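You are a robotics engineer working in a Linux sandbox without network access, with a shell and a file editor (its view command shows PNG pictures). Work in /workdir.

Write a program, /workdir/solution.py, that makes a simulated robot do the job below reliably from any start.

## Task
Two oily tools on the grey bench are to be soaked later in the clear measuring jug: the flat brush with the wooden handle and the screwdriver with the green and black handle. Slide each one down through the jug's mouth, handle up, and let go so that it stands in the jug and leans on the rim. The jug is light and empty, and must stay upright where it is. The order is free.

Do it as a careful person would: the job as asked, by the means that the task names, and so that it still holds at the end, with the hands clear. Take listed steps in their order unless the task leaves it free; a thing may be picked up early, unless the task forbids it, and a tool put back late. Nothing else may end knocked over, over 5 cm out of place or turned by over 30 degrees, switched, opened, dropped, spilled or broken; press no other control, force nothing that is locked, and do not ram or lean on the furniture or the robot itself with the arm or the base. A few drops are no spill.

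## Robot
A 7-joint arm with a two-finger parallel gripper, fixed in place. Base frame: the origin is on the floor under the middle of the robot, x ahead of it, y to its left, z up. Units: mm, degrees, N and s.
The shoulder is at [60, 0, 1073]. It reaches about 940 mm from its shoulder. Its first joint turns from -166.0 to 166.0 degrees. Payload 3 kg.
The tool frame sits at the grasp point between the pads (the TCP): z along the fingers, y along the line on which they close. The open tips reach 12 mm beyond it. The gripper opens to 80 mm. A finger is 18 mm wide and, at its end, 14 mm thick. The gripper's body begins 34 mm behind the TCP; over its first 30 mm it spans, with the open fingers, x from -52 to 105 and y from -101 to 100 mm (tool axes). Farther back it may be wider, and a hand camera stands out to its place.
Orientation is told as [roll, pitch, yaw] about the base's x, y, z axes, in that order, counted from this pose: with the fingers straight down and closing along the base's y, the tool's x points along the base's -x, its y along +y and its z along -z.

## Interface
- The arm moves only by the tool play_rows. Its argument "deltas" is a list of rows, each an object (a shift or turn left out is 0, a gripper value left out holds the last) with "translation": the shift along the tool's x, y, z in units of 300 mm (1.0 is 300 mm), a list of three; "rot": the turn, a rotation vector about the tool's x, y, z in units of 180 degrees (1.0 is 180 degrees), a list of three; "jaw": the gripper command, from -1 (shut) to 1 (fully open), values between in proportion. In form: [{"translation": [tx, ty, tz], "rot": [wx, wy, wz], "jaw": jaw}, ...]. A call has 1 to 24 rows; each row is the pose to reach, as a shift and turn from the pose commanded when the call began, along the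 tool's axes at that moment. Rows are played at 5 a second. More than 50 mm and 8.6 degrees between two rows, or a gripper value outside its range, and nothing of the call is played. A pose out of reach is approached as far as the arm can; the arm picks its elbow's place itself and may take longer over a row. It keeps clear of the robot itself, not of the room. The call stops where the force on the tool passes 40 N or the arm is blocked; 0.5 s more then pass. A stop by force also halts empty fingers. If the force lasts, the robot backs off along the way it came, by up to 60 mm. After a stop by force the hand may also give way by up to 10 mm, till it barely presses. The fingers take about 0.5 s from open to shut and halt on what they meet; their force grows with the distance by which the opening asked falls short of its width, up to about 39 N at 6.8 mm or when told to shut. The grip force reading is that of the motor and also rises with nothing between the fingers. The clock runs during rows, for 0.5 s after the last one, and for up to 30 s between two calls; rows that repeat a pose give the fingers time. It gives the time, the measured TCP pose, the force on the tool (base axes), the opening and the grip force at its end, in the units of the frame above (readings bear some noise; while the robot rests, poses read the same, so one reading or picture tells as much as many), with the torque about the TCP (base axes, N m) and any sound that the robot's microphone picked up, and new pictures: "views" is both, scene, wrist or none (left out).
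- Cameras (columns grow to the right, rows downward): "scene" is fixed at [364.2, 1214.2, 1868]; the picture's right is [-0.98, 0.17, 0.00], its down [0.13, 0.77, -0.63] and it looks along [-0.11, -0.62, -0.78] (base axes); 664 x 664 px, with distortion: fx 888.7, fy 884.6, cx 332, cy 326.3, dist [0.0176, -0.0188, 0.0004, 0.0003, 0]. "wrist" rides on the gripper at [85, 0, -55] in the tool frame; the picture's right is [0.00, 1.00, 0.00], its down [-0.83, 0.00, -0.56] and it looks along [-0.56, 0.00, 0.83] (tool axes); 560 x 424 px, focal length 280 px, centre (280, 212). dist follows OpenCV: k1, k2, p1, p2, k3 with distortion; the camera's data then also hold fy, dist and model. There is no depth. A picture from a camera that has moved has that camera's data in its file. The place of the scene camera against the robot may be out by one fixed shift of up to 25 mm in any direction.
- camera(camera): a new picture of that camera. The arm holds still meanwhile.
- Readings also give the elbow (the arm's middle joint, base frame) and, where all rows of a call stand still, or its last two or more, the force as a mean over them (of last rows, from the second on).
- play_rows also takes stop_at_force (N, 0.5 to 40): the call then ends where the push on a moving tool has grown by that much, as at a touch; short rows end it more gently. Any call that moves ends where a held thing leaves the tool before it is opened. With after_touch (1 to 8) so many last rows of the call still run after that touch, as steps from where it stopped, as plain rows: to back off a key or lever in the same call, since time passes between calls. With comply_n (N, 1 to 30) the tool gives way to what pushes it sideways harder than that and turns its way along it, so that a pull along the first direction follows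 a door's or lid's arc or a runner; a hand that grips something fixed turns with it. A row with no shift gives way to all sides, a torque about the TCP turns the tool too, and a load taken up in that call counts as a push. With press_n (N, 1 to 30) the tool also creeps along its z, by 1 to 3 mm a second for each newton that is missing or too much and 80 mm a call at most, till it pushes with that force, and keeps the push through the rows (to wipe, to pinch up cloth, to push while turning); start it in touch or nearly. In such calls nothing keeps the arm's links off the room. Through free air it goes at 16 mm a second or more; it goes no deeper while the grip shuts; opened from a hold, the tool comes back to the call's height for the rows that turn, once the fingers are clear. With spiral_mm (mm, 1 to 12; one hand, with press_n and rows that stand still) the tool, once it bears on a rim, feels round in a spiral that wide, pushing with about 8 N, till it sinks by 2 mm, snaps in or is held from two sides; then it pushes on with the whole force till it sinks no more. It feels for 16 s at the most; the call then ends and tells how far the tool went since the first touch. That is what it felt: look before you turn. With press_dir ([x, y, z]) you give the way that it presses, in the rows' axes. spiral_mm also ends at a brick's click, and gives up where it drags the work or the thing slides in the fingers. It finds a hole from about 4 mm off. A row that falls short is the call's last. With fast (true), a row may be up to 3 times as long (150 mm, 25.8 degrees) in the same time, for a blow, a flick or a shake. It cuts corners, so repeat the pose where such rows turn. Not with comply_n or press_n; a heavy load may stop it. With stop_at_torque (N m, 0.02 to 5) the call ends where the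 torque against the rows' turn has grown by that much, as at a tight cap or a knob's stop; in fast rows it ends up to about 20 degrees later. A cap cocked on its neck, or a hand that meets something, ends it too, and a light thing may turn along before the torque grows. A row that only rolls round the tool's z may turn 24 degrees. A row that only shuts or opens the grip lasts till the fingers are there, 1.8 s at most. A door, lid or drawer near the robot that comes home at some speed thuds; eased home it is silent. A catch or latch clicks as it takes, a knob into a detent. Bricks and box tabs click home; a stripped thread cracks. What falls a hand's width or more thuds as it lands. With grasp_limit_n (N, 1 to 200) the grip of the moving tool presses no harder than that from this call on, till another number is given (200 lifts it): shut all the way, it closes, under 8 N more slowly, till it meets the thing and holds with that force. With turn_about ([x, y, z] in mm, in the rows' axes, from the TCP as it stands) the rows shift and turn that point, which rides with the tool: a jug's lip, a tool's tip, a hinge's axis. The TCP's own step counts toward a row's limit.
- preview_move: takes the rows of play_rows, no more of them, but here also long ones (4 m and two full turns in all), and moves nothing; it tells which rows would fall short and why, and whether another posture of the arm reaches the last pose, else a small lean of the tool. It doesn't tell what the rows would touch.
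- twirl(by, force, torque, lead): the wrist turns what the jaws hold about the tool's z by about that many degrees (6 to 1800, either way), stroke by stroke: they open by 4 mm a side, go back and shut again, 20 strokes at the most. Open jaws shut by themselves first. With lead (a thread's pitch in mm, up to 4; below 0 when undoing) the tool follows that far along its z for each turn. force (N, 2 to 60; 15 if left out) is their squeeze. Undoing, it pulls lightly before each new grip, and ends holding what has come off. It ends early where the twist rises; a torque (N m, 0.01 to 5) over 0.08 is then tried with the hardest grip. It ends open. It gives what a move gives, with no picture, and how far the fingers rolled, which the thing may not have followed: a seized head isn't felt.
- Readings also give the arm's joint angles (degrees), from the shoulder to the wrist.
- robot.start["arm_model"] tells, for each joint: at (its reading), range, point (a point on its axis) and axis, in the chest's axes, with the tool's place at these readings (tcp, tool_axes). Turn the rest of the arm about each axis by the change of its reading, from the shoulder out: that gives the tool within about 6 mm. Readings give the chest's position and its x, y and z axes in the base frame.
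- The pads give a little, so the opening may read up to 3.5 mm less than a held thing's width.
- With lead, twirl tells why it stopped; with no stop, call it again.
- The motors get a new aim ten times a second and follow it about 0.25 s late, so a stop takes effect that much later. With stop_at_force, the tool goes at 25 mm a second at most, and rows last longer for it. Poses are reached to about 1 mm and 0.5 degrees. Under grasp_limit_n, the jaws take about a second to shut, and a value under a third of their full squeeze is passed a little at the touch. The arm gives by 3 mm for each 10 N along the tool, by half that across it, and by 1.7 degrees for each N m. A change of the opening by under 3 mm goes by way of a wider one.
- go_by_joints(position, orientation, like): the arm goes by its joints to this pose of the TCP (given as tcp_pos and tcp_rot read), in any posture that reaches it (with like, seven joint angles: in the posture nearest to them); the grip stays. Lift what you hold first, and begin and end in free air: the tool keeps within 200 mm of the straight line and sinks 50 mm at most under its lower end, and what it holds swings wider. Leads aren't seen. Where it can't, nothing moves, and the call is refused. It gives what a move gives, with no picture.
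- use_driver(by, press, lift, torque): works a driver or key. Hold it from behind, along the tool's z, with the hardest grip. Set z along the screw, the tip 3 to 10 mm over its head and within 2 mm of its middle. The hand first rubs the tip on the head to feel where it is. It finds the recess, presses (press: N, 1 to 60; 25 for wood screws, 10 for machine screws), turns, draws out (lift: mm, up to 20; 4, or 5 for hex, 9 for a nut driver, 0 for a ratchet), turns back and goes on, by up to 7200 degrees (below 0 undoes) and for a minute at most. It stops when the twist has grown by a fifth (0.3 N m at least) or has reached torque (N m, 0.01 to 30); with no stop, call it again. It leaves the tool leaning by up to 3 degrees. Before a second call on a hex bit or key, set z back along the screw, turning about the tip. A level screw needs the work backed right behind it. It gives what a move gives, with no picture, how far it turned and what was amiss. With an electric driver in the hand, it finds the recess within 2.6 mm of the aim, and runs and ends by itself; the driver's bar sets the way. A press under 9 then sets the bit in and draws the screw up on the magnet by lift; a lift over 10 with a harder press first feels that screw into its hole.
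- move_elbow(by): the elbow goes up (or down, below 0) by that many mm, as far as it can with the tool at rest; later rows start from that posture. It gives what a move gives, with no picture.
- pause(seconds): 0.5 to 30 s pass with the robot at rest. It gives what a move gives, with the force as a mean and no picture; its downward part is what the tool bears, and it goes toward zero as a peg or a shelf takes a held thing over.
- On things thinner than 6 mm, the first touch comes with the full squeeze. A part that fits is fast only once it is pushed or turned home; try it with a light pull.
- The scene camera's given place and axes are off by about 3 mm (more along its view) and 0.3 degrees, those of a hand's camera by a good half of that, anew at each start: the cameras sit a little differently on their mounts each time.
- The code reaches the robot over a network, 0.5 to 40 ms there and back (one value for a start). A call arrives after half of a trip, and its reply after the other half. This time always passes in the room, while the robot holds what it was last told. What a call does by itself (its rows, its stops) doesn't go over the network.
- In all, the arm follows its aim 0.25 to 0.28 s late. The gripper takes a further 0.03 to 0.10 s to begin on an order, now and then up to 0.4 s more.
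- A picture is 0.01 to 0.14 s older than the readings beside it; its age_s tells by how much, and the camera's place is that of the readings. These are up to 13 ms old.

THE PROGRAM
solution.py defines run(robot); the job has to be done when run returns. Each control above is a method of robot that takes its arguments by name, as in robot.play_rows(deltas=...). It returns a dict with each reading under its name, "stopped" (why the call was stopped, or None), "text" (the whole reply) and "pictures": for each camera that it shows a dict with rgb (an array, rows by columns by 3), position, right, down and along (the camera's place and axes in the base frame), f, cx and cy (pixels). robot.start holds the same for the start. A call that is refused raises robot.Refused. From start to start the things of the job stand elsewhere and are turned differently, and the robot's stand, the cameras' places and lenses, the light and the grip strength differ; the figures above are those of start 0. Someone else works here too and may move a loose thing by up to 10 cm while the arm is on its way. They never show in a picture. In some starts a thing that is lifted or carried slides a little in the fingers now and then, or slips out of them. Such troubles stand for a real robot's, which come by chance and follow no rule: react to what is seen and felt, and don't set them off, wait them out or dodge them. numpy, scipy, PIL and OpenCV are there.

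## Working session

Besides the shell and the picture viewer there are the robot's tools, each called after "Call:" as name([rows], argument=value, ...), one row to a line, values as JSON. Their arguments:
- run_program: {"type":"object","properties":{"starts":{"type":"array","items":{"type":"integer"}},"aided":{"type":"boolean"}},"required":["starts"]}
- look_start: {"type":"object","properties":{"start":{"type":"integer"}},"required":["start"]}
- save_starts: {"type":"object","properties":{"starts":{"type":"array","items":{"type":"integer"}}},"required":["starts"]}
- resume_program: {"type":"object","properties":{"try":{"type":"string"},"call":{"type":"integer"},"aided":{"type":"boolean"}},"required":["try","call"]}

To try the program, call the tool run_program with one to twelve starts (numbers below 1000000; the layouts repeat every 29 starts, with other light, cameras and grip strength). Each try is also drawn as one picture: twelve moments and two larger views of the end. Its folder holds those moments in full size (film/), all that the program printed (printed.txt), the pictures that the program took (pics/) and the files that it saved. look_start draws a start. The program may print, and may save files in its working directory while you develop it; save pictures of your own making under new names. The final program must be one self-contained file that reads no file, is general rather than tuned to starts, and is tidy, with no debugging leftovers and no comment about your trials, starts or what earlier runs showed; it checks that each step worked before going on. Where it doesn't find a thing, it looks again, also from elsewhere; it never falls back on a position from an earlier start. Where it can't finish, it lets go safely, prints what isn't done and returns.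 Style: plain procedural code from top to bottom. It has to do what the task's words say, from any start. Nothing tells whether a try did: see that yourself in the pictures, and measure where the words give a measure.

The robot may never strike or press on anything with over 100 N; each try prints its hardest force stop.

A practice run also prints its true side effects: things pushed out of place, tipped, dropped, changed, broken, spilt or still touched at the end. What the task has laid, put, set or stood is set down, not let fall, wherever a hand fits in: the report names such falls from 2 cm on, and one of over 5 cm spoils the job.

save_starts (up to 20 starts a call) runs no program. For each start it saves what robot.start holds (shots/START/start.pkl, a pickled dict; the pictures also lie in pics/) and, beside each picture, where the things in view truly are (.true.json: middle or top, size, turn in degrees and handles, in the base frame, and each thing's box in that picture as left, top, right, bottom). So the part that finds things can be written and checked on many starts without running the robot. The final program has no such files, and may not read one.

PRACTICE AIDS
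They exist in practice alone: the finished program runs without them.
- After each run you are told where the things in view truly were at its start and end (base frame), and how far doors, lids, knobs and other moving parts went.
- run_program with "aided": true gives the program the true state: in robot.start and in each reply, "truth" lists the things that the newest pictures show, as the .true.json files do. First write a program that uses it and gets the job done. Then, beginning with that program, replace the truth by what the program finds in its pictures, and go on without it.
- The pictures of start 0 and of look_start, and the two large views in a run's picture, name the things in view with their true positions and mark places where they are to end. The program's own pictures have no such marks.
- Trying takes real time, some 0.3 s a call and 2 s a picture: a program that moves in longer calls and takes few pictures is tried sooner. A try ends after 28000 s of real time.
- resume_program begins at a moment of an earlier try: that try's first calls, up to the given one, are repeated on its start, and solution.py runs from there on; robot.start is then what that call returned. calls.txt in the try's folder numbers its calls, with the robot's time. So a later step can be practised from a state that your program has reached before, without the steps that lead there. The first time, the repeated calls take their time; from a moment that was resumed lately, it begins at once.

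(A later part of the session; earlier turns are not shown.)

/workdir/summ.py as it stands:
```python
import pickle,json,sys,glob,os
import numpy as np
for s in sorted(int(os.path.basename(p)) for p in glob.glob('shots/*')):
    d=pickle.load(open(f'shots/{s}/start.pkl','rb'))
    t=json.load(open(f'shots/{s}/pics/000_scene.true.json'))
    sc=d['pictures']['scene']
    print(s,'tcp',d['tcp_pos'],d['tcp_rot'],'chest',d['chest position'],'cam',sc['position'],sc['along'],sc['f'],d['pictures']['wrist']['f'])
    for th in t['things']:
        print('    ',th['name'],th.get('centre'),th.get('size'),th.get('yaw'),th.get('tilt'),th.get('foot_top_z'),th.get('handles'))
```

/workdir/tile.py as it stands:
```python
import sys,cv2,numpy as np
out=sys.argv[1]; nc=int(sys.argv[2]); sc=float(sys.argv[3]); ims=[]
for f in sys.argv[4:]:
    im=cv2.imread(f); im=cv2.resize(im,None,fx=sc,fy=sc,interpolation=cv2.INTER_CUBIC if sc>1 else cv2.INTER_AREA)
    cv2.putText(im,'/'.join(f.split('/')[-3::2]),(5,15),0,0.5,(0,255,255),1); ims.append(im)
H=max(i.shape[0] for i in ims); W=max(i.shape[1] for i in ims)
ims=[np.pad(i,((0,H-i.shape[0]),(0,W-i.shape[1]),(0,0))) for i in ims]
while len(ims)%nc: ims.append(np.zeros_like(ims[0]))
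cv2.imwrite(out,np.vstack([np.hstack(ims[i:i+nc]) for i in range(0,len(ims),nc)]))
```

View /workdir/v/a.png

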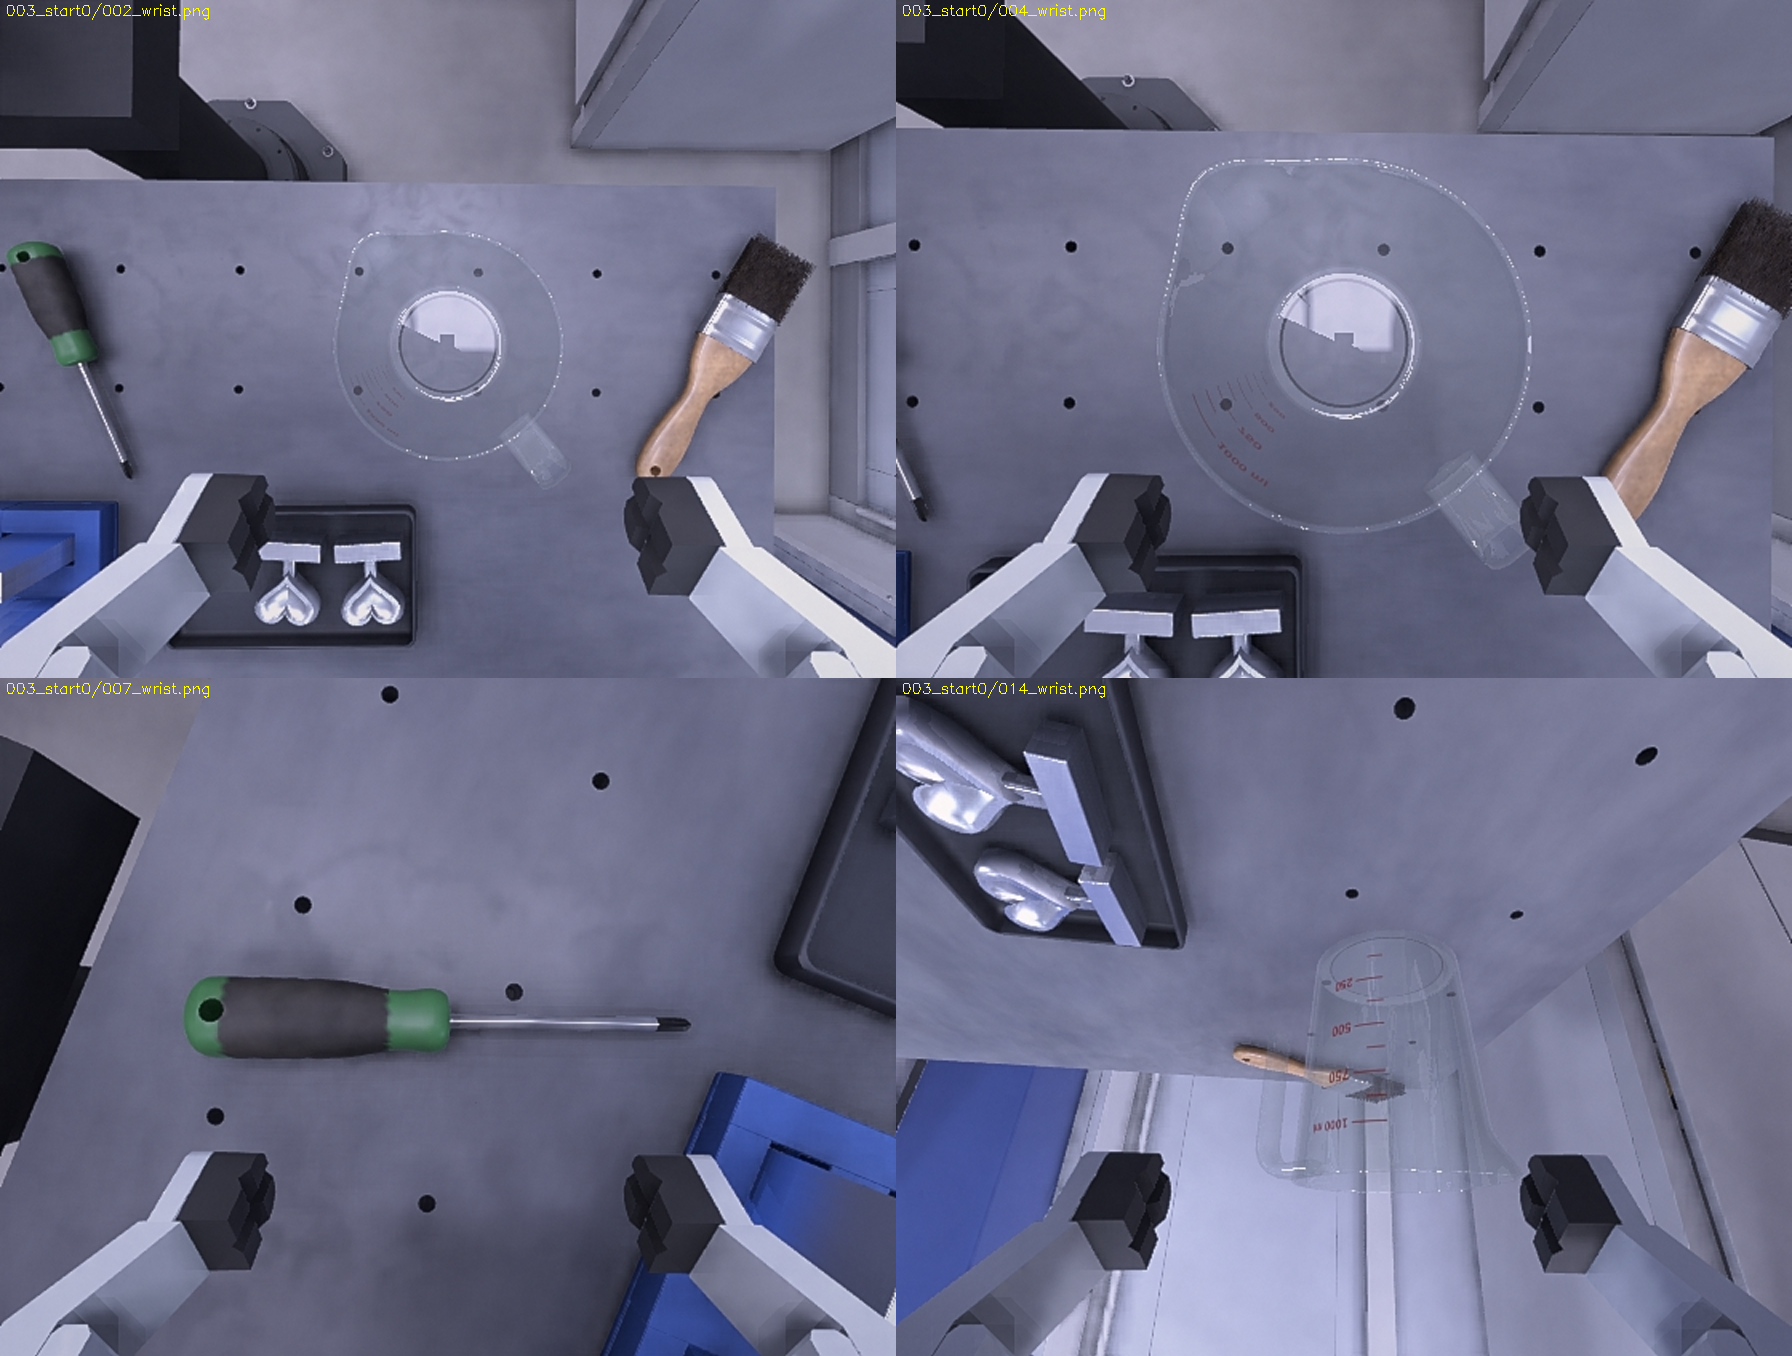

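View /workdir/v/b.png

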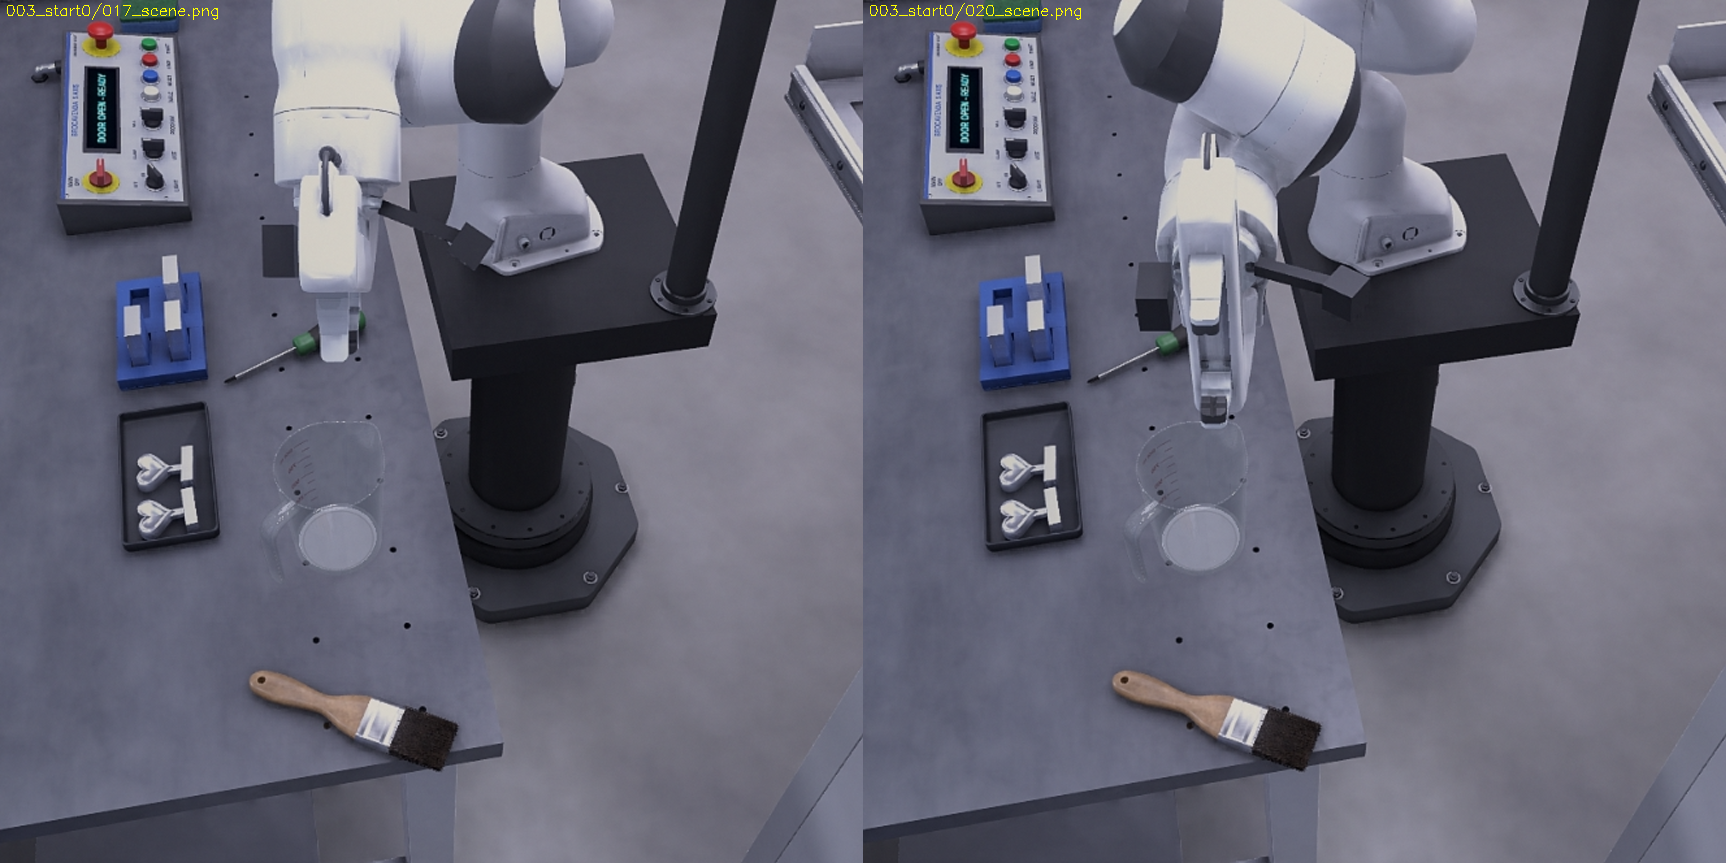

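```bash
cd /workdir; cat > dv.py <<'E'
import json,cv2,numpy as np,pickle
from scipy.spatial.transform import Rotation as Rot
R0=np.diag([-1.,1.,-1.])
def load(f):
    p={k:(np.array(v) if isinstance(v,list) else v) for k,v in json.load(open(f.replace('.png','.json'))).items()}
    p['rgb']=cv2.imread(f)[:,:,::-1].copy(); return p
def project(p,X):
    d=np.asarray(X,float)-p['position']; z=d@p['along']; x=d@p['right']/z; y=d@p['down']/z
    if 'dist' in p:
        k1,k2,p1,p2,k3=p['dist']; r2=x*x+y*y; g=1+r2*(k1+r2*(k2+r2*k3))
        x,y=x*g+2*p1*x*y+p2*(r2+2*x*x),y*g+p1*(r2+2*y*y)+2*p2*x*y
    return np.stack([p['cx']+p['f']*x,p['cy']+p.get('fy',p['f'])*y],-1)
def rect(p,o,a,b,ra,rb,s=4,grid=10):
    u=np.arange(ra[0],ra[1],1/s); v=np.arange(rb[0],rb[1],1/s)
    X=np.asarray(o,float)+u[None,:,None]*np.asarray(a,float)+v[:,None,None]*np.asarray(b,float)
    uv=project(p,X).astype(np.float32)-0.5
    im=cv2.remap(p['rgb'][:,:,::-1].copy(),uv[...,0],uv[...,1],cv2.INTER_CUBIC)
    o=im.copy()
    if grid:
        for g in range(int(np.ceil(ra[0]/grid))*grid,int(ra[1]),grid):
            x=int((g-ra[0])*s); cv2.line(o,(x,0),(x,im.shape[0]),(0,255,255) if g%50 else (0,0,255),1)
            if g%20==0: cv2.putText(im,str(g),(x+1,10),0,0.35,(0,255,0),1)
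        for g in range(int(np.ceil(rb[0]/grid))*grid,int(rb[1]),grid):
            y=int((g-rb[0])*s); cv2.line(o,(0,y),(im.shape[1],y),(0,255,255) if g%50 else (0,0,255),1)
            if g%20==0: cv2.putText(im,str(g),(1,y),0,0.35,(0,255,0),1)
        im=cv2.addWeighted(im,0.8,o,0.2,0)
    return im
def stack(ims,nc):
    H=max(i.shape[0] for i in ims); W=max(i.shape[1] for i in ims)
    ims=[np.pad(i,((0,H-i.shape[0]),(0,W-i.shape[1]),(0,0))) for i in ims]
    while len(ims)%nc: ims.append(np.zeros_like(ims[0]))
    return np.vstack([np.hstack(ims[i:i+nc]) for i in range(0,len(ims),nc)])
def dirv(d): return np.array([np.cos(np.radians(d)),np.sin(np.radians(d)),0])
E
cat > m1.py <<'E'
from dv import *
P='runs/003_start0/pics/'
w=load(P+'004_wrist.png'); s=load(P+'007_wrist.png'); w2=load(P+'002_wrist.png'); sd=load(P+'014_wrist.png')
a=rect(w,(345,475,875),dirv(40),dirv(-50),(-90,110),(-70,70),4)
b=rect(w,(345,475,734),dirv(40),dirv(-50),(-90,110),(-70,70),4)
c=rect(s,(364,178,745),dirv(22),dirv(-68),(-110,110),(-30,30),4)
d=np.vstack([c,rect(w2,(359,695,740),dirv(150),dirv(60),(-115,115),(-40,40),4)[:,:880]])
sc=load(P+'017_scene.png')
R=Rot.from_euler('xyz',[44.8,-0.1,-9.8],degrees=True).as_matrix()@R0
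e=rect(sc,np.array([330.0, 649.7, 1250.4]),R[:,0],R[:,2],(-80,130),(-130,30),4)
print((sc['position']-[330.0, 649.7, 1250.4])@R)
cv2.imwrite('v/a.png',stack([a,b,d,e],2))
E
python3 m1.py
```

```text
[ 61.30430234 834.09644779 -42.24391438]
```

View /workdir/v/a.png

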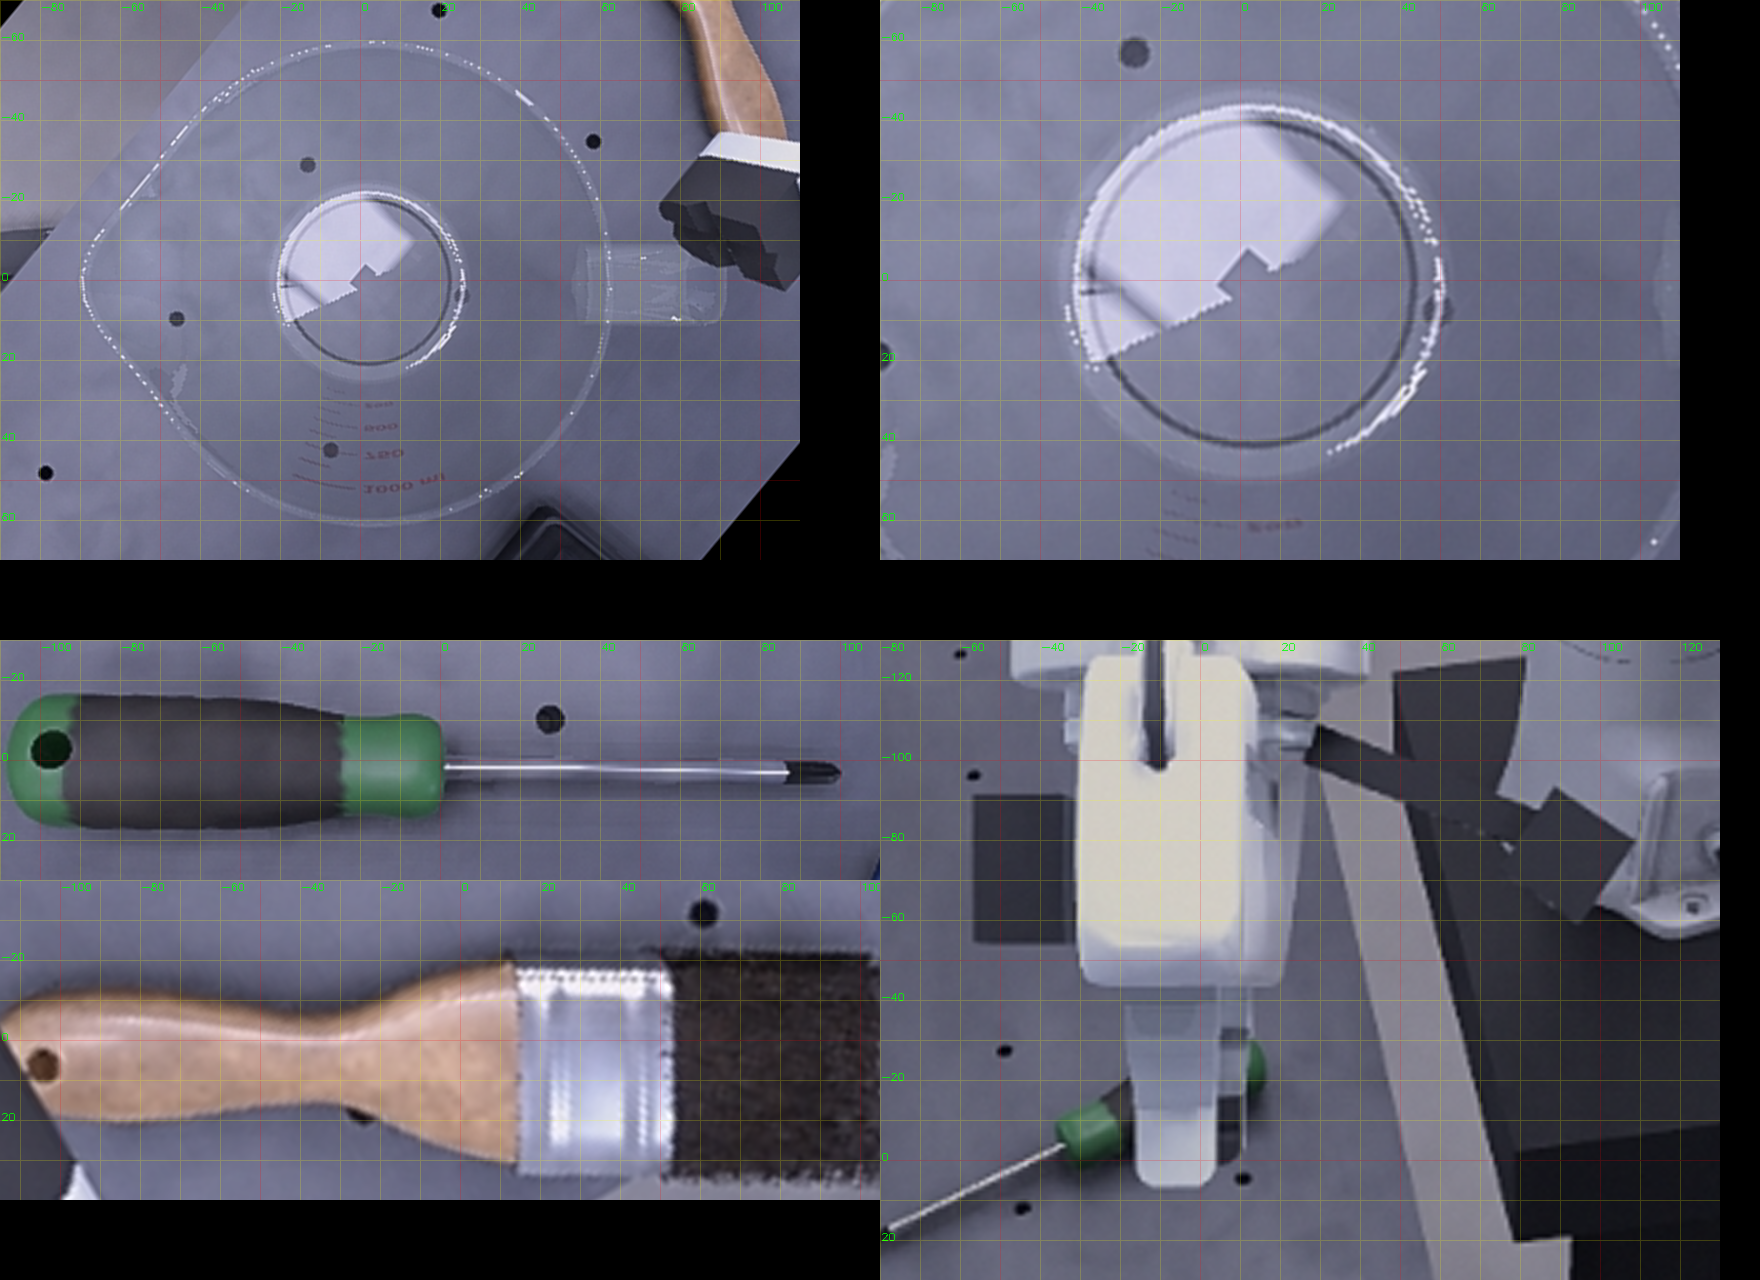

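```bash
cd /workdir; cat > lib0.py <<'E'
import numpy as np, cv2
from scipy.spatial.transform import Rotation as Rot
DOWN=np.diag([-1.,1.,-1.]); UP=np.array([0,0,1.])
ARM={}; S={}
def turn(axis,deg): return Rot.from_rotvec(np.asarray(axis,float)*np.radians(deg)).as_matrix()
def heading(d): return np.array([np.cos(np.radians(d)),np.sin(np.radians(d)),0])
def load_arm(start):
    m=start['arm_model']; c=np.array(start['chest position'])
    ax=np.array(m['axis']); ax/=np.linalg.norm(ax,axis=1,keepdims=True)
    K=np.array([np.cross(np.eye(3),a) for a in ax])
    ARM.update(at=np.radians(m['at']),lo=np.radians(m['range'])[:,0],hi=np.radians(m['range'])[:,1],point=np.array(m['point'])+c,axis=ax,K=K,K2=K@K,
      tcp=np.array(m['tcp'])+c,R=Rot.from_matrix(np.array(m['tool_axes']).T).as_matrix())
def fk(q):
    q=np.atleast_2d(q); n=len(q); R=np.tile(np.eye(3),(n,1,1)); t=np.zeros((n,3)); P=np.empty((n,7,3)); A=np.empty((n,7,3))
    d=q-ARM['at']; s=np.sin(d); c=1-np.cos(d)
    for j in range(7):
        P[:,j]=R@ARM['point'][j]+t; A[:,j]=R@ARM['axis'][j]
        R=R@(np.eye(3)+s[:,j,None,None]*ARM['K'][j]+c[:,j,None,None]*ARM['K2'][j])
        t=P[:,j]-R@ARM['point'][j]
    return R@ARM['tcp']+t,R@ARM['R'],P,A
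def ik(p,R,q,steps=60,margin=np.radians(6),pull=0.05):
    q=np.array(np.atleast_2d(q),float); lo=ARM['lo']+margin; hi=ARM['hi']-margin; mid=(lo+hi)/2; half=(hi-lo)/2
    for i in range(steps):
        tp,tR,P,A=fk(q)
        e=np.concatenate([(p-tp)/300,Rot.from_matrix(R@tR.transpose(0,2,1)).as_rotvec()],1)
        J=np.concatenate([np.cross(A,tp[:,None]-P)/300,A],2).transpose(0,2,1)
        u=(q-mid)/half; z=-(pull if i<steps-10 else 0)*(u**5*3); z[:,2]-=(pull if i<steps-10 else 0)*q[:,2]
        lam=0.002+0.05*(e*e).sum(1)
        y=np.linalg.solve(J@J.transpose(0,2,1)+lam[:,None,None]*np.eye(6),(e-(J@z[...,None])[...,0])[...,None])
        dq=(J.transpose(0,2,1)@y)[...,0]+z
        dq*=np.minimum(1,0.5/np.maximum(np.abs(dq).max(1),1e-9))[:,None]
        q=np.clip(q+dq,lo,hi)
    tp,tR,_,_=fk(q)
    return q,(np.linalg.norm(p-tp,axis=1)<1)&(Rot.from_matrix(R@tR.transpose(0,2,1)).magnitude()<0.006)
def note(r):
    S.update(p=np.array(r['tcp_pos']),R=Rot.from_euler('xyz',r['tcp_rot'],degrees=True).as_matrix()@DOWN,q=np.radians(r['joint angles']),width=r['width'],r=r); return r
def rpy(R): return Rot.from_matrix(R@DOWN).as_euler('xyz',degrees=True).tolist()
def solve(p,R):
    rng=np.random.default_rng(0); seeds=np.vstack([S['q'],S['q']+rng.normal(0,1,(60,7))*[.3,.2,.3,.3,1,.5,2]])
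    q,ok=ik(p,R,np.clip(seeds,ARM['lo'],ARM['hi']))
    ok&=fk(q)[2][:,3,2]>1150
    if not ok.any(): return None
    q=q[ok]; return q[np.argmin(np.linalg.norm(q-S['q'],axis=1))]
def goto(robot,p,R):
    q=solve(p,R)
    if q is None: raise RuntimeError('no ik')
    r=note(robot.go_by_joints(position=np.asarray(p,float).tolist(),orientation=rpy(R),like=np.degrees(q).tolist()))
    print('goto t',r['time'],'want',np.degrees(q).round(0),'got',r['joint angles'],'err',(S['p']-p).round(1),round(np.degrees(Rot.from_matrix(R@S['R'].T).magnitude()),2),'fk',(fk(S['q'])[0][0]-S['p']).round(1),r['stopped'],'w',r['width'])
    return r
def slide(robot,p,R=None,step=20,jaw=None,**kw):
    R=S['R'] if R is None else R
    d=S['R'].T@(p-S['p']); w=Rot.from_matrix(S['R'].T@R).as_rotvec(degrees=True)
    n=int(min(24,max(1,np.ceil(np.linalg.norm(d)/step),np.ceil(np.linalg.norm(w)/6))))
    rows=[dict(translation=(d*k/n/300).tolist(),rot=(w*k/n/180).tolist(),**({} if jaw is None else {'jaw':jaw})) for k in range(1,n+1)]
    r=note(robot.play_rows(deltas=rows,**kw))
    print('slide t',r['time'],'got',r['joint angles'],'err',(S['p']-p).round(1),round(np.degrees(Rot.from_matrix(R@S['R'].T).magnitude()),2),r['stopped'],'w',r['width'],'F',r['force'],r['ft_torque'])
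    return r
def jaws(robot,mm,n=3,**kw):
    r=note(robot.play_rows(deltas=[{'jaw':mm/40-1}]*n,**kw)); print('jaws',mm,r['time'],r['width'],r['finger_force'],r['force'],r['stopped']); return r
E
cat > exp1.py <<'E'
def truth(robot,tag=''):
    r=robot.camera(camera='scene'); T={t['name']:t for t in r['truth']}
    for k in ('chip brush','cross screwdriver','measuring jug'):
        if k in T: print('   ',tag,T[k])
    return T
def pick(robot,t,L,back,theta,openw,zc):
    d=heading(t['yaw']); c=np.array(t['centre'],float); g=c-d*(L/2-back); 
    g[2]=730+max(12*np.cos(np.radians(theta))+9*np.sin(np.radians(theta))+1.5,zc)
    R=np.column_stack([-d,np.cross(-UP,-d),-UP])@turn([0,1,0],-theta)
    goto(robot,g+UP*150,R); jaws(robot,openw,views='wrist')
    slide(robot,g+UP*15,R); slide(robot,g,R,stop_at_force=4)
    jaws(robot,0,4,views='wrist')
    tipw=c+d*L/2
    tip=S['R'].T@(tipw-S['p']); ax=S['R'].T@d
    slide(robot,S['p']+UP*60,step=10,views='wrist'); slide(robot,S['p']+UP*160)
    truth(robot,'lifted')
    return tip,ax
def insert(robot,jug,tip,ax,psi,lam,tipxy,w,roll=0):
    u=heading(psi); d=-(UP*np.cos(np.radians(lam))+u*np.sin(np.radians(lam))); y=np.cross(UP,u)
    A=np.column_stack([ax,[0,1,0],np.cross(ax,[0,1,0])]); B=np.column_stack([d,y,np.cross(d,y)])
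    R=turn(d,roll)@B@np.linalg.inv(A); R=Rot.from_matrix(R).as_matrix(); print('z',R[:,2],'x',R[:,0])
    end=jug+u*tipxy[0]+y*tipxy[1]+UP*6
    top=jug+y*tipxy[1]*0.8+UP*215
    goto(robot,top-R@tip,R); robot.camera(camera='wrist'); truth(robot,'above')
    slide(robot,end+UP*12-R@tip,R,step=12,views='wrist'); slide(robot,end-UP*6-R@tip,R,step=3,stop_at_force=2,views='wrist'); print('tip',S['p']+S['R']@tip-jug)
    truth(robot,'down')
    jaws(robot,S['width']+14,5,views='wrist'); truth(robot,'open')
    slide(robot,S['p']-R[:,2]*70+UP*10,step=8,views='wrist'); slide(robot,S['p']+UP*80,views='wrist'); robot.pause(seconds=2); truth(robot,'end')
def run(robot):
    load_arm(robot.start); note(robot.start)
    T={t['name']:t for t in robot.start['truth']}
    j=T['measuring jug']; jug=np.array(j['centre'],float)-heading(j['yaw'])*14.5; jug[2]=730
    tip,ax=pick(robot,T['chip brush'],220,30,15,55,0)
    insert(robot,jug,tip,ax,60,20,(-8,8),30)
    tip,ax=pick(robot,T['cross screwdriver'],204,25,15,55,15)
    insert(robot,jug,tip,ax,0,16,(-30,-22),30)
E
cat lib0.py exp1.py > solution.py
```

```text
(no output)
```

Call:
run_program(starts=[0], aided=true)

```text
start 0: the program crashed; ended at 15 s after 8 calls; force stops 0; side effects: none; picture: runs/004_start0/film.png
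truly, at the start (base frame, mm): chip brush middle [359.0, 695.0, 738.0], turned 150.0 degrees; measuring jug middle [356.0, 484.0, 802.0], turned 40.0 degrees; cross screwdriver middle [364.0, 178.0, 745.0], turned 22.0 degrees
truly, at the end (base frame, mm): chip brush middle [329.0, 644.0, 738.0], turned 158.0 degrees; measuring jug middle [356.0, 484.0, 802.0], turned 40.0 degrees; cross screwdriver middle [364.0, 178.0, 745.0], turned 22.0 degrees; parts tray middle [535.0, 351.0, 739.0], turned -89.0 degrees
goto t 4.9 want [ 41.  51.  25.  72.  -5.  61. -91.] got [40.0, 51.7, 26.0, 71.6, -5.7, 60.6, -90.2] err [0.1 0.4 0.2] 0.22 fk [-0.2  0.2  0.1] None w 80.0
jaws 55 6.2 55.1 0.0 [0.3, 1.0, 0.6] None
slide t 8.1 got [42.2, 64.9, 23.5, 67.9, -8.3, 51.4, -91.8] err [ 0.6 -0.6  1.3] 0.22 None w 55.1 F [-0.2, 0.1, 0.9] [-0.03, 0.01, 0.04]
slide t 9.2 got [42.3, 65.3, 23.5, 67.6, -8.4, 51.4, -91.7] err [ 0.2 -0.9 12.9] 0.28 stopped in row 1: the force on the tool changed by as much as was asked; the commanded pose now lies on the row's line, as far along as the tool got w 55.1 F [0.3, 0.4, 2.1] [-0.03, 0.0, -0.01]
jaws 0 10.9 0.0 30.6 [-1.1, -0.1, 0.2] None
slide t 12.6 got [40.9, 58.9, 24.8, 70.7, -7.8, 54.9, -90.7] err [ 0.3  0.1 -1. ] 0.1 None w 0.0 F [0.9, 0.4, -0.2] [0.0, 0.0, -0.02]
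slide t 14.7 got [39.1, 46.6, 28.2, 68.4, -5.7, 69.0, -88.6] err [-1.1 -0.6 -0.5] 0.1 None w 0.0 F [0.3, -0.7, -0.5] [0.01, 0.01, 0.0]
    lifted {'name': 'chip brush', 'centre': [329.0, 644.0, 738.0], 'size': [220.0, 51.0, 17.0], 'yaw': 158.0, 'tilt': 0, 'foot_top_z': [730.0, 747.0], 'handles': [[389.0, 620.0, 738.0]]}
    lifted {'name': 'cross screwdriver', 'centre': [364.0, 178.0, 745.0], 'size': [204.0, 34.0, 31.0], 'yaw': 22.0, 'tilt': 0, 'foot_top_z': [730.0, 761.0], 'handles': [[312.0, 157.0, 745.0]]}
    lifted {'name': 'measuring jug', 'centre': [356.0, 484.0, 802.0], 'size': [173.0, 120.0, 145.0], 'yaw': 40.0, 'tilt': 0, 'foot_top_z': [730.0, 875.0], 'handles': [[418.0, 536.0, 810.0]]}
z [-0.49804076 -0.86240412  0.0906341 ] x [0.04569032 0.07827586 0.99588417]
Traceback (most recent call last):
  File "solution.py", line 93, in run
    insert(robot,jug,tip,ax,60,20,(-8,8),30)
    ~~~~~~^^^^^^^^^^^^^^^^^^^^^^^^^^^^^^^^^^
  File "solution.py", line 83, in insert
    goto(robot,top-R@tip,R); robot.camera(camera='wrist'); truth(robot,'above')
    ~~~~^^^^^^^^^^^^^^^^^^^
  File "solution.py", line 46, in goto
    if q is None: raise RuntimeError('no ik')
                  ^^^^^^^^^^^^^^^^^^^^^^^^^^^
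RuntimeError: no ik
```

```bash
cd /workdir; P=runs/004_start0/pics; ls $P; python3 tile.py v/a.png 2 1 $P/*_wrist.png
```

```text
000_scene.json
000_scene.png
000_wrist.json
000_wrist.png
002_wrist.json
002_wrist.png
006_wrist.json
006_wrist.png
007_wrist.json
007_wrist.png
010_scene.json
010_scene.png
```

View /workdir/v/a.png

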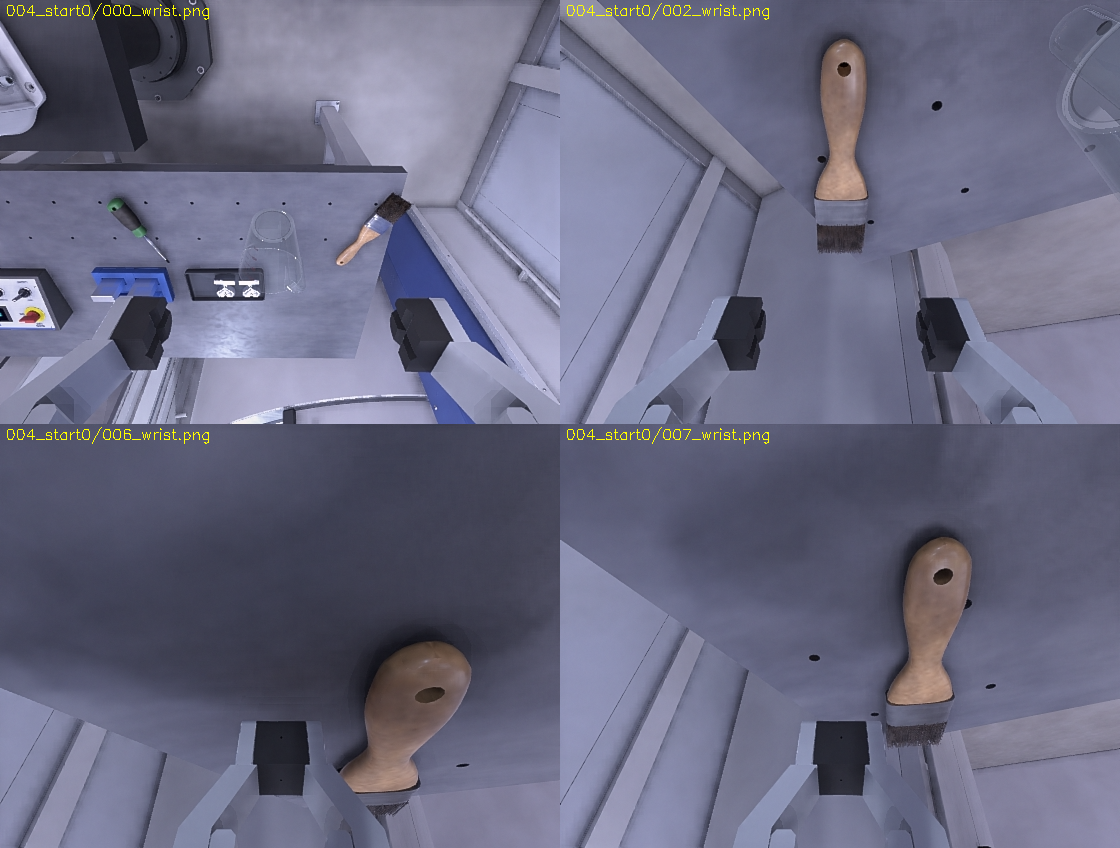

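```bash
cd /workdir; cat > exp1.py <<'E'
def truth(robot,tag='',cam='scene'):
    r=robot.camera(camera=cam); T={t['name']:t for t in r['truth']}
    for k in ('chip brush','cross screwdriver','measuring jug'):
        if k in T: print('   ',tag,k,*[T[k].get(a) for a in ('centre','yaw','tilt','foot_top_z','handles')])
    return T
def pick(robot,t,L,back,theta,openw,zc):
    first=True
    while True:
        d=heading(t['yaw']); c=np.array(t['centre'],float); g=c-d*(L/2-back); 
        g[2]=730+max(12*np.cos(np.radians(theta))+9*np.sin(np.radians(theta))+1.5,zc)
        R=np.column_stack([-d,np.cross(-UP,-d),-UP])@turn([0,1,0],-theta)
        if first: goto(robot,g+UP*150,R); jaws(robot,openw,views='wrist'); first=False
        slide(robot,g+UP*45,R)
        t2=truth(robot,'hover','wrist')[t['name']]
        if np.linalg.norm(np.array(t2['centre'])-t['centre'])<3: break
        t=t2
    slide(robot,g,R,stop_at_force=4)
    jaws(robot,0,4,views='wrist')
    tipw=c+d*L/2
    tip=S['R'].T@(tipw-S['p']); ax=S['R'].T@d
    slide(robot,S['p']+UP*60,step=10,views='wrist'); slide(robot,S['p']+UP*160)
    truth(robot,'lifted')
    return tip,ax
def insert(robot,jug,tip,ax,psi,lam,tipxy,w,roll=0):
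    u=heading(psi); d=-(UP*np.cos(np.radians(lam))+u*np.sin(np.radians(lam))); y=np.cross(u,UP)
    A=np.column_stack([ax,[0,1,0],np.cross(ax,[0,1,0])]); B=np.column_stack([d,y,np.cross(d,y)])
    R=turn(d,roll)@B@np.linalg.inv(A); R=Rot.from_matrix(R).as_matrix(); print('z',R[:,2],'x',R[:,0])
    end=jug+u*tipxy[0]+y*tipxy[1]+UP*6
    top=jug+y*tipxy[1]*0.8+UP*215
    goto(robot,top-R@tip,R); robot.camera(camera='wrist'); truth(robot,'above')
    slide(robot,end+UP*12-R@tip,R,step=12,views='wrist'); slide(robot,end-UP*6-R@tip,R,step=3,stop_at_force=2,views='wrist'); print('tip',S['p']+S['R']@tip-jug)
    truth(robot,'down')
    jaws(robot,S['width']+14,5,views='wrist'); truth(robot,'open')
    slide(robot,S['p']-R[:,2]*70+UP*10,step=8,views='wrist'); slide(robot,S['p']+UP*80,views='wrist'); robot.pause(seconds=2); truth(robot,'end')
def run(robot):
    load_arm(robot.start); note(robot.start)
    T={t['name']:t for t in robot.start['truth']}
    j=T['measuring jug']; jug=np.array(j['centre'],float)-heading(j['yaw'])*14.5; jug[2]=730
    tip,ax=pick(robot,T['chip brush'],220,30,15,55,0)
    insert(robot,jug,tip,ax,60,20,(-8,8),30)
    tip,ax=pick(robot,T['cross screwdriver'],204,25,15,55,15)
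    insert(robot,jug,tip,ax,100,16,(-25,-28),30)
E
cat lib0.py exp1.py > solution.py
```

```text
(no output)
```

Call:
run_program(starts=[0], aided=true)

```text
start 0: the program ran to its end; ended at 65 s after 44 calls; force stops 0; side effects: none; picture: runs/005_start0/film.png
truly, at the start (base frame, mm): chip brush middle [359.0, 695.0, 738.0], turned 150.0 degrees; measuring jug middle [356.0, 484.0, 802.0], turned 40.0 degrees; cross screwdriver middle [364.0, 178.0, 745.0], turned 22.0 degrees
truly, at the end (base frame, mm): chip brush middle [345.0, 495.0, 830.0], turned -90.0 degrees; measuring jug middle [357.0, 484.0, 802.0], turned 41.0 degrees; cross screwdriver middle [364.0, 178.0, 745.0], turned 22.0 degrees; milled heart middle [536.0, 415.0, 743.0], turned -86.0 degrees; milled heart middle [536.0, 349.0, 743.0], turned -93.0 degrees; parts tray middle [535.0, 351.0, 739.0], turned -89.0 degrees; aluminium blank middle [510.0, 153.0, 771.0], turned -90.0 degrees; aluminium blank middle [560.0, 153.0, 771.0], turned -90.0 degrees
truly, parts that move: light switch turns from 0 (shut) to 60 (open) degrees: 60 at the start, 60 to 60 on the way, 60 at the end; main switch turns from 0 (shut) to 90 (open) degrees: 90 at the start, 90 to 90 on the way, 90 at the end; vice switch turns from 0 (shut) to 60 (open) degrees: 0 at the start, 0 to 0 on the way, 0 at the end
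49 None w 0.1 F [1.0, 0.1, 0.4] [-0.01, 0.0, -0.02]
slide t 46.7 got [-1.3, -22.8, 29.5, 153.3, -163.9, -32.7, -187.0] err [  1.4   0.  -43.3] 0.0 None w 0.1 F [0.8, -0.4, -0.4] [0.01, 0.0, 0.03]
    lifted chip brush [345.0, 495.0, 830.0] -90.0 59 [731.0, 929.0] [[345.0, 529.0, 885.0]]
    lifted cross screwdriver [364.0, 178.0, 745.0] 22.0 0 [730.0, 761.0] [[312.0, 157.0, 745.0]]
    lifted measuring jug [357.0, 484.0, 802.0] 41.0 0 [730.0, 875.0] [[418.0, 536.0, 810.0]]
z [-0.14941324  0.84766285 -0.50906126] x [-0.08859334  0.50129296  0.86073027]
goto t 51.4 want [ 138.  -72.  -80.  140.  -67.   23. -184.] got [137.8, -71.2, -80.1, 140.2, -65.7, 22.2, -185.3] err [ 0.1 -0.   0. ] 0.44 fk [-0.2  0.1  0.3] None w 0.1
    above chip brush [345.0, 495.0, 830.0] -90.0 59 [731.0, 929.0] [[345.0, 529.0, 885.0]]
    above cross screwdriver [364.0, 178.0, 745.0] 22.0 0 [730.0, 761.0] [[312.0, 157.0, 745.0]]
    above measuring jug [357.0, 484.0, 802.0] 41.0 0 [730.0, 875.0] [[418.0, 536.0, 810.0]]
slide t 55.4 got [143.6, -73.4, -110.0, 138.8, -103.6, 5.3, -170.0] err [ 1.9 -0.5  0.4] 0.64 None w 0.1 F [0.2, 0.4, 0.4] [0.01, 0.06, 0.05]
slide t 57.3 got [144.9, -75.3, -112.5, 137.7, -105.8, 4.8, -170.2] err [-0.8 -0.3 -0.8] 0.25 None w 0.1 F [-0.1, 0.0, 0.5] [-0.01, 0.0, -0.01]
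tip [-24.46659818 -30.21454715  -0.74310516]
    down chip brush [345.0, 495.0, 830.0] -90.0 59 [731.0, 929.0] [[345.0, 529.0, 885.0]]
    down cross screwdriver [364.0, 178.0, 745.0] 22.0 0 [730.0, 761.0] [[312.0, 157.0, 745.0]]
    down measuring jug [357.0, 484.0, 802.0] 41.0 0 [730.0, 875.0] [[418.0, 536.0, 810.0]]
jaws 14.1 59.0 14.0 0.0 [-1.0, -0.2, 0.5] None
    open chip brush [345.0, 495.0, 830.0] -90.0 59 [731.0, 929.0] [[345.0, 529.0, 885.0]]
    open cross screwdriver [364.0, 178.0, 745.0] 22.0 0 [730.0, 761.0] [[312.0, 157.0, 745.0]]
    open measuring jug [357.0, 484.0, 802.0] 41.0 0 [730.0, 875.0] [[418.0, 536.0, 810.0]]
slide t 61.5 got [128.3, -73.0, -105.2, 150.8, -80.7, 8.8, -195.0] err [-1.   1.   0.3] 0.05 None w 14.0 F [-0.1, 0.9, 1.2] [-0.02, -0.01, 0.0]
slide t 62.9 got [122.2, -76.0, -89.9, 153.0, -68.5, 19.1, -196.9] err [ 0.9 -1.1  1.1] 0.16 None w 14.0 F [-0.4, 0.4, 0.0] [0.01, 0.01, -0.02]
    end chip brush [345.0, 495.0, 830.0] -90.0 59 [731.0, 929.0] [[345.0, 529.0, 885.0]]
    end cross screwdriver [364.0, 178.0, 745.0] 22.0 0 [730.0, 761.0] [[312.0, 157.0, 745.0]]
    end measuring jug [357.0, 484.0, 802.0] 41.0 0 [730.0, 875.0] [[418.0, 536.0, 810.0]]
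```

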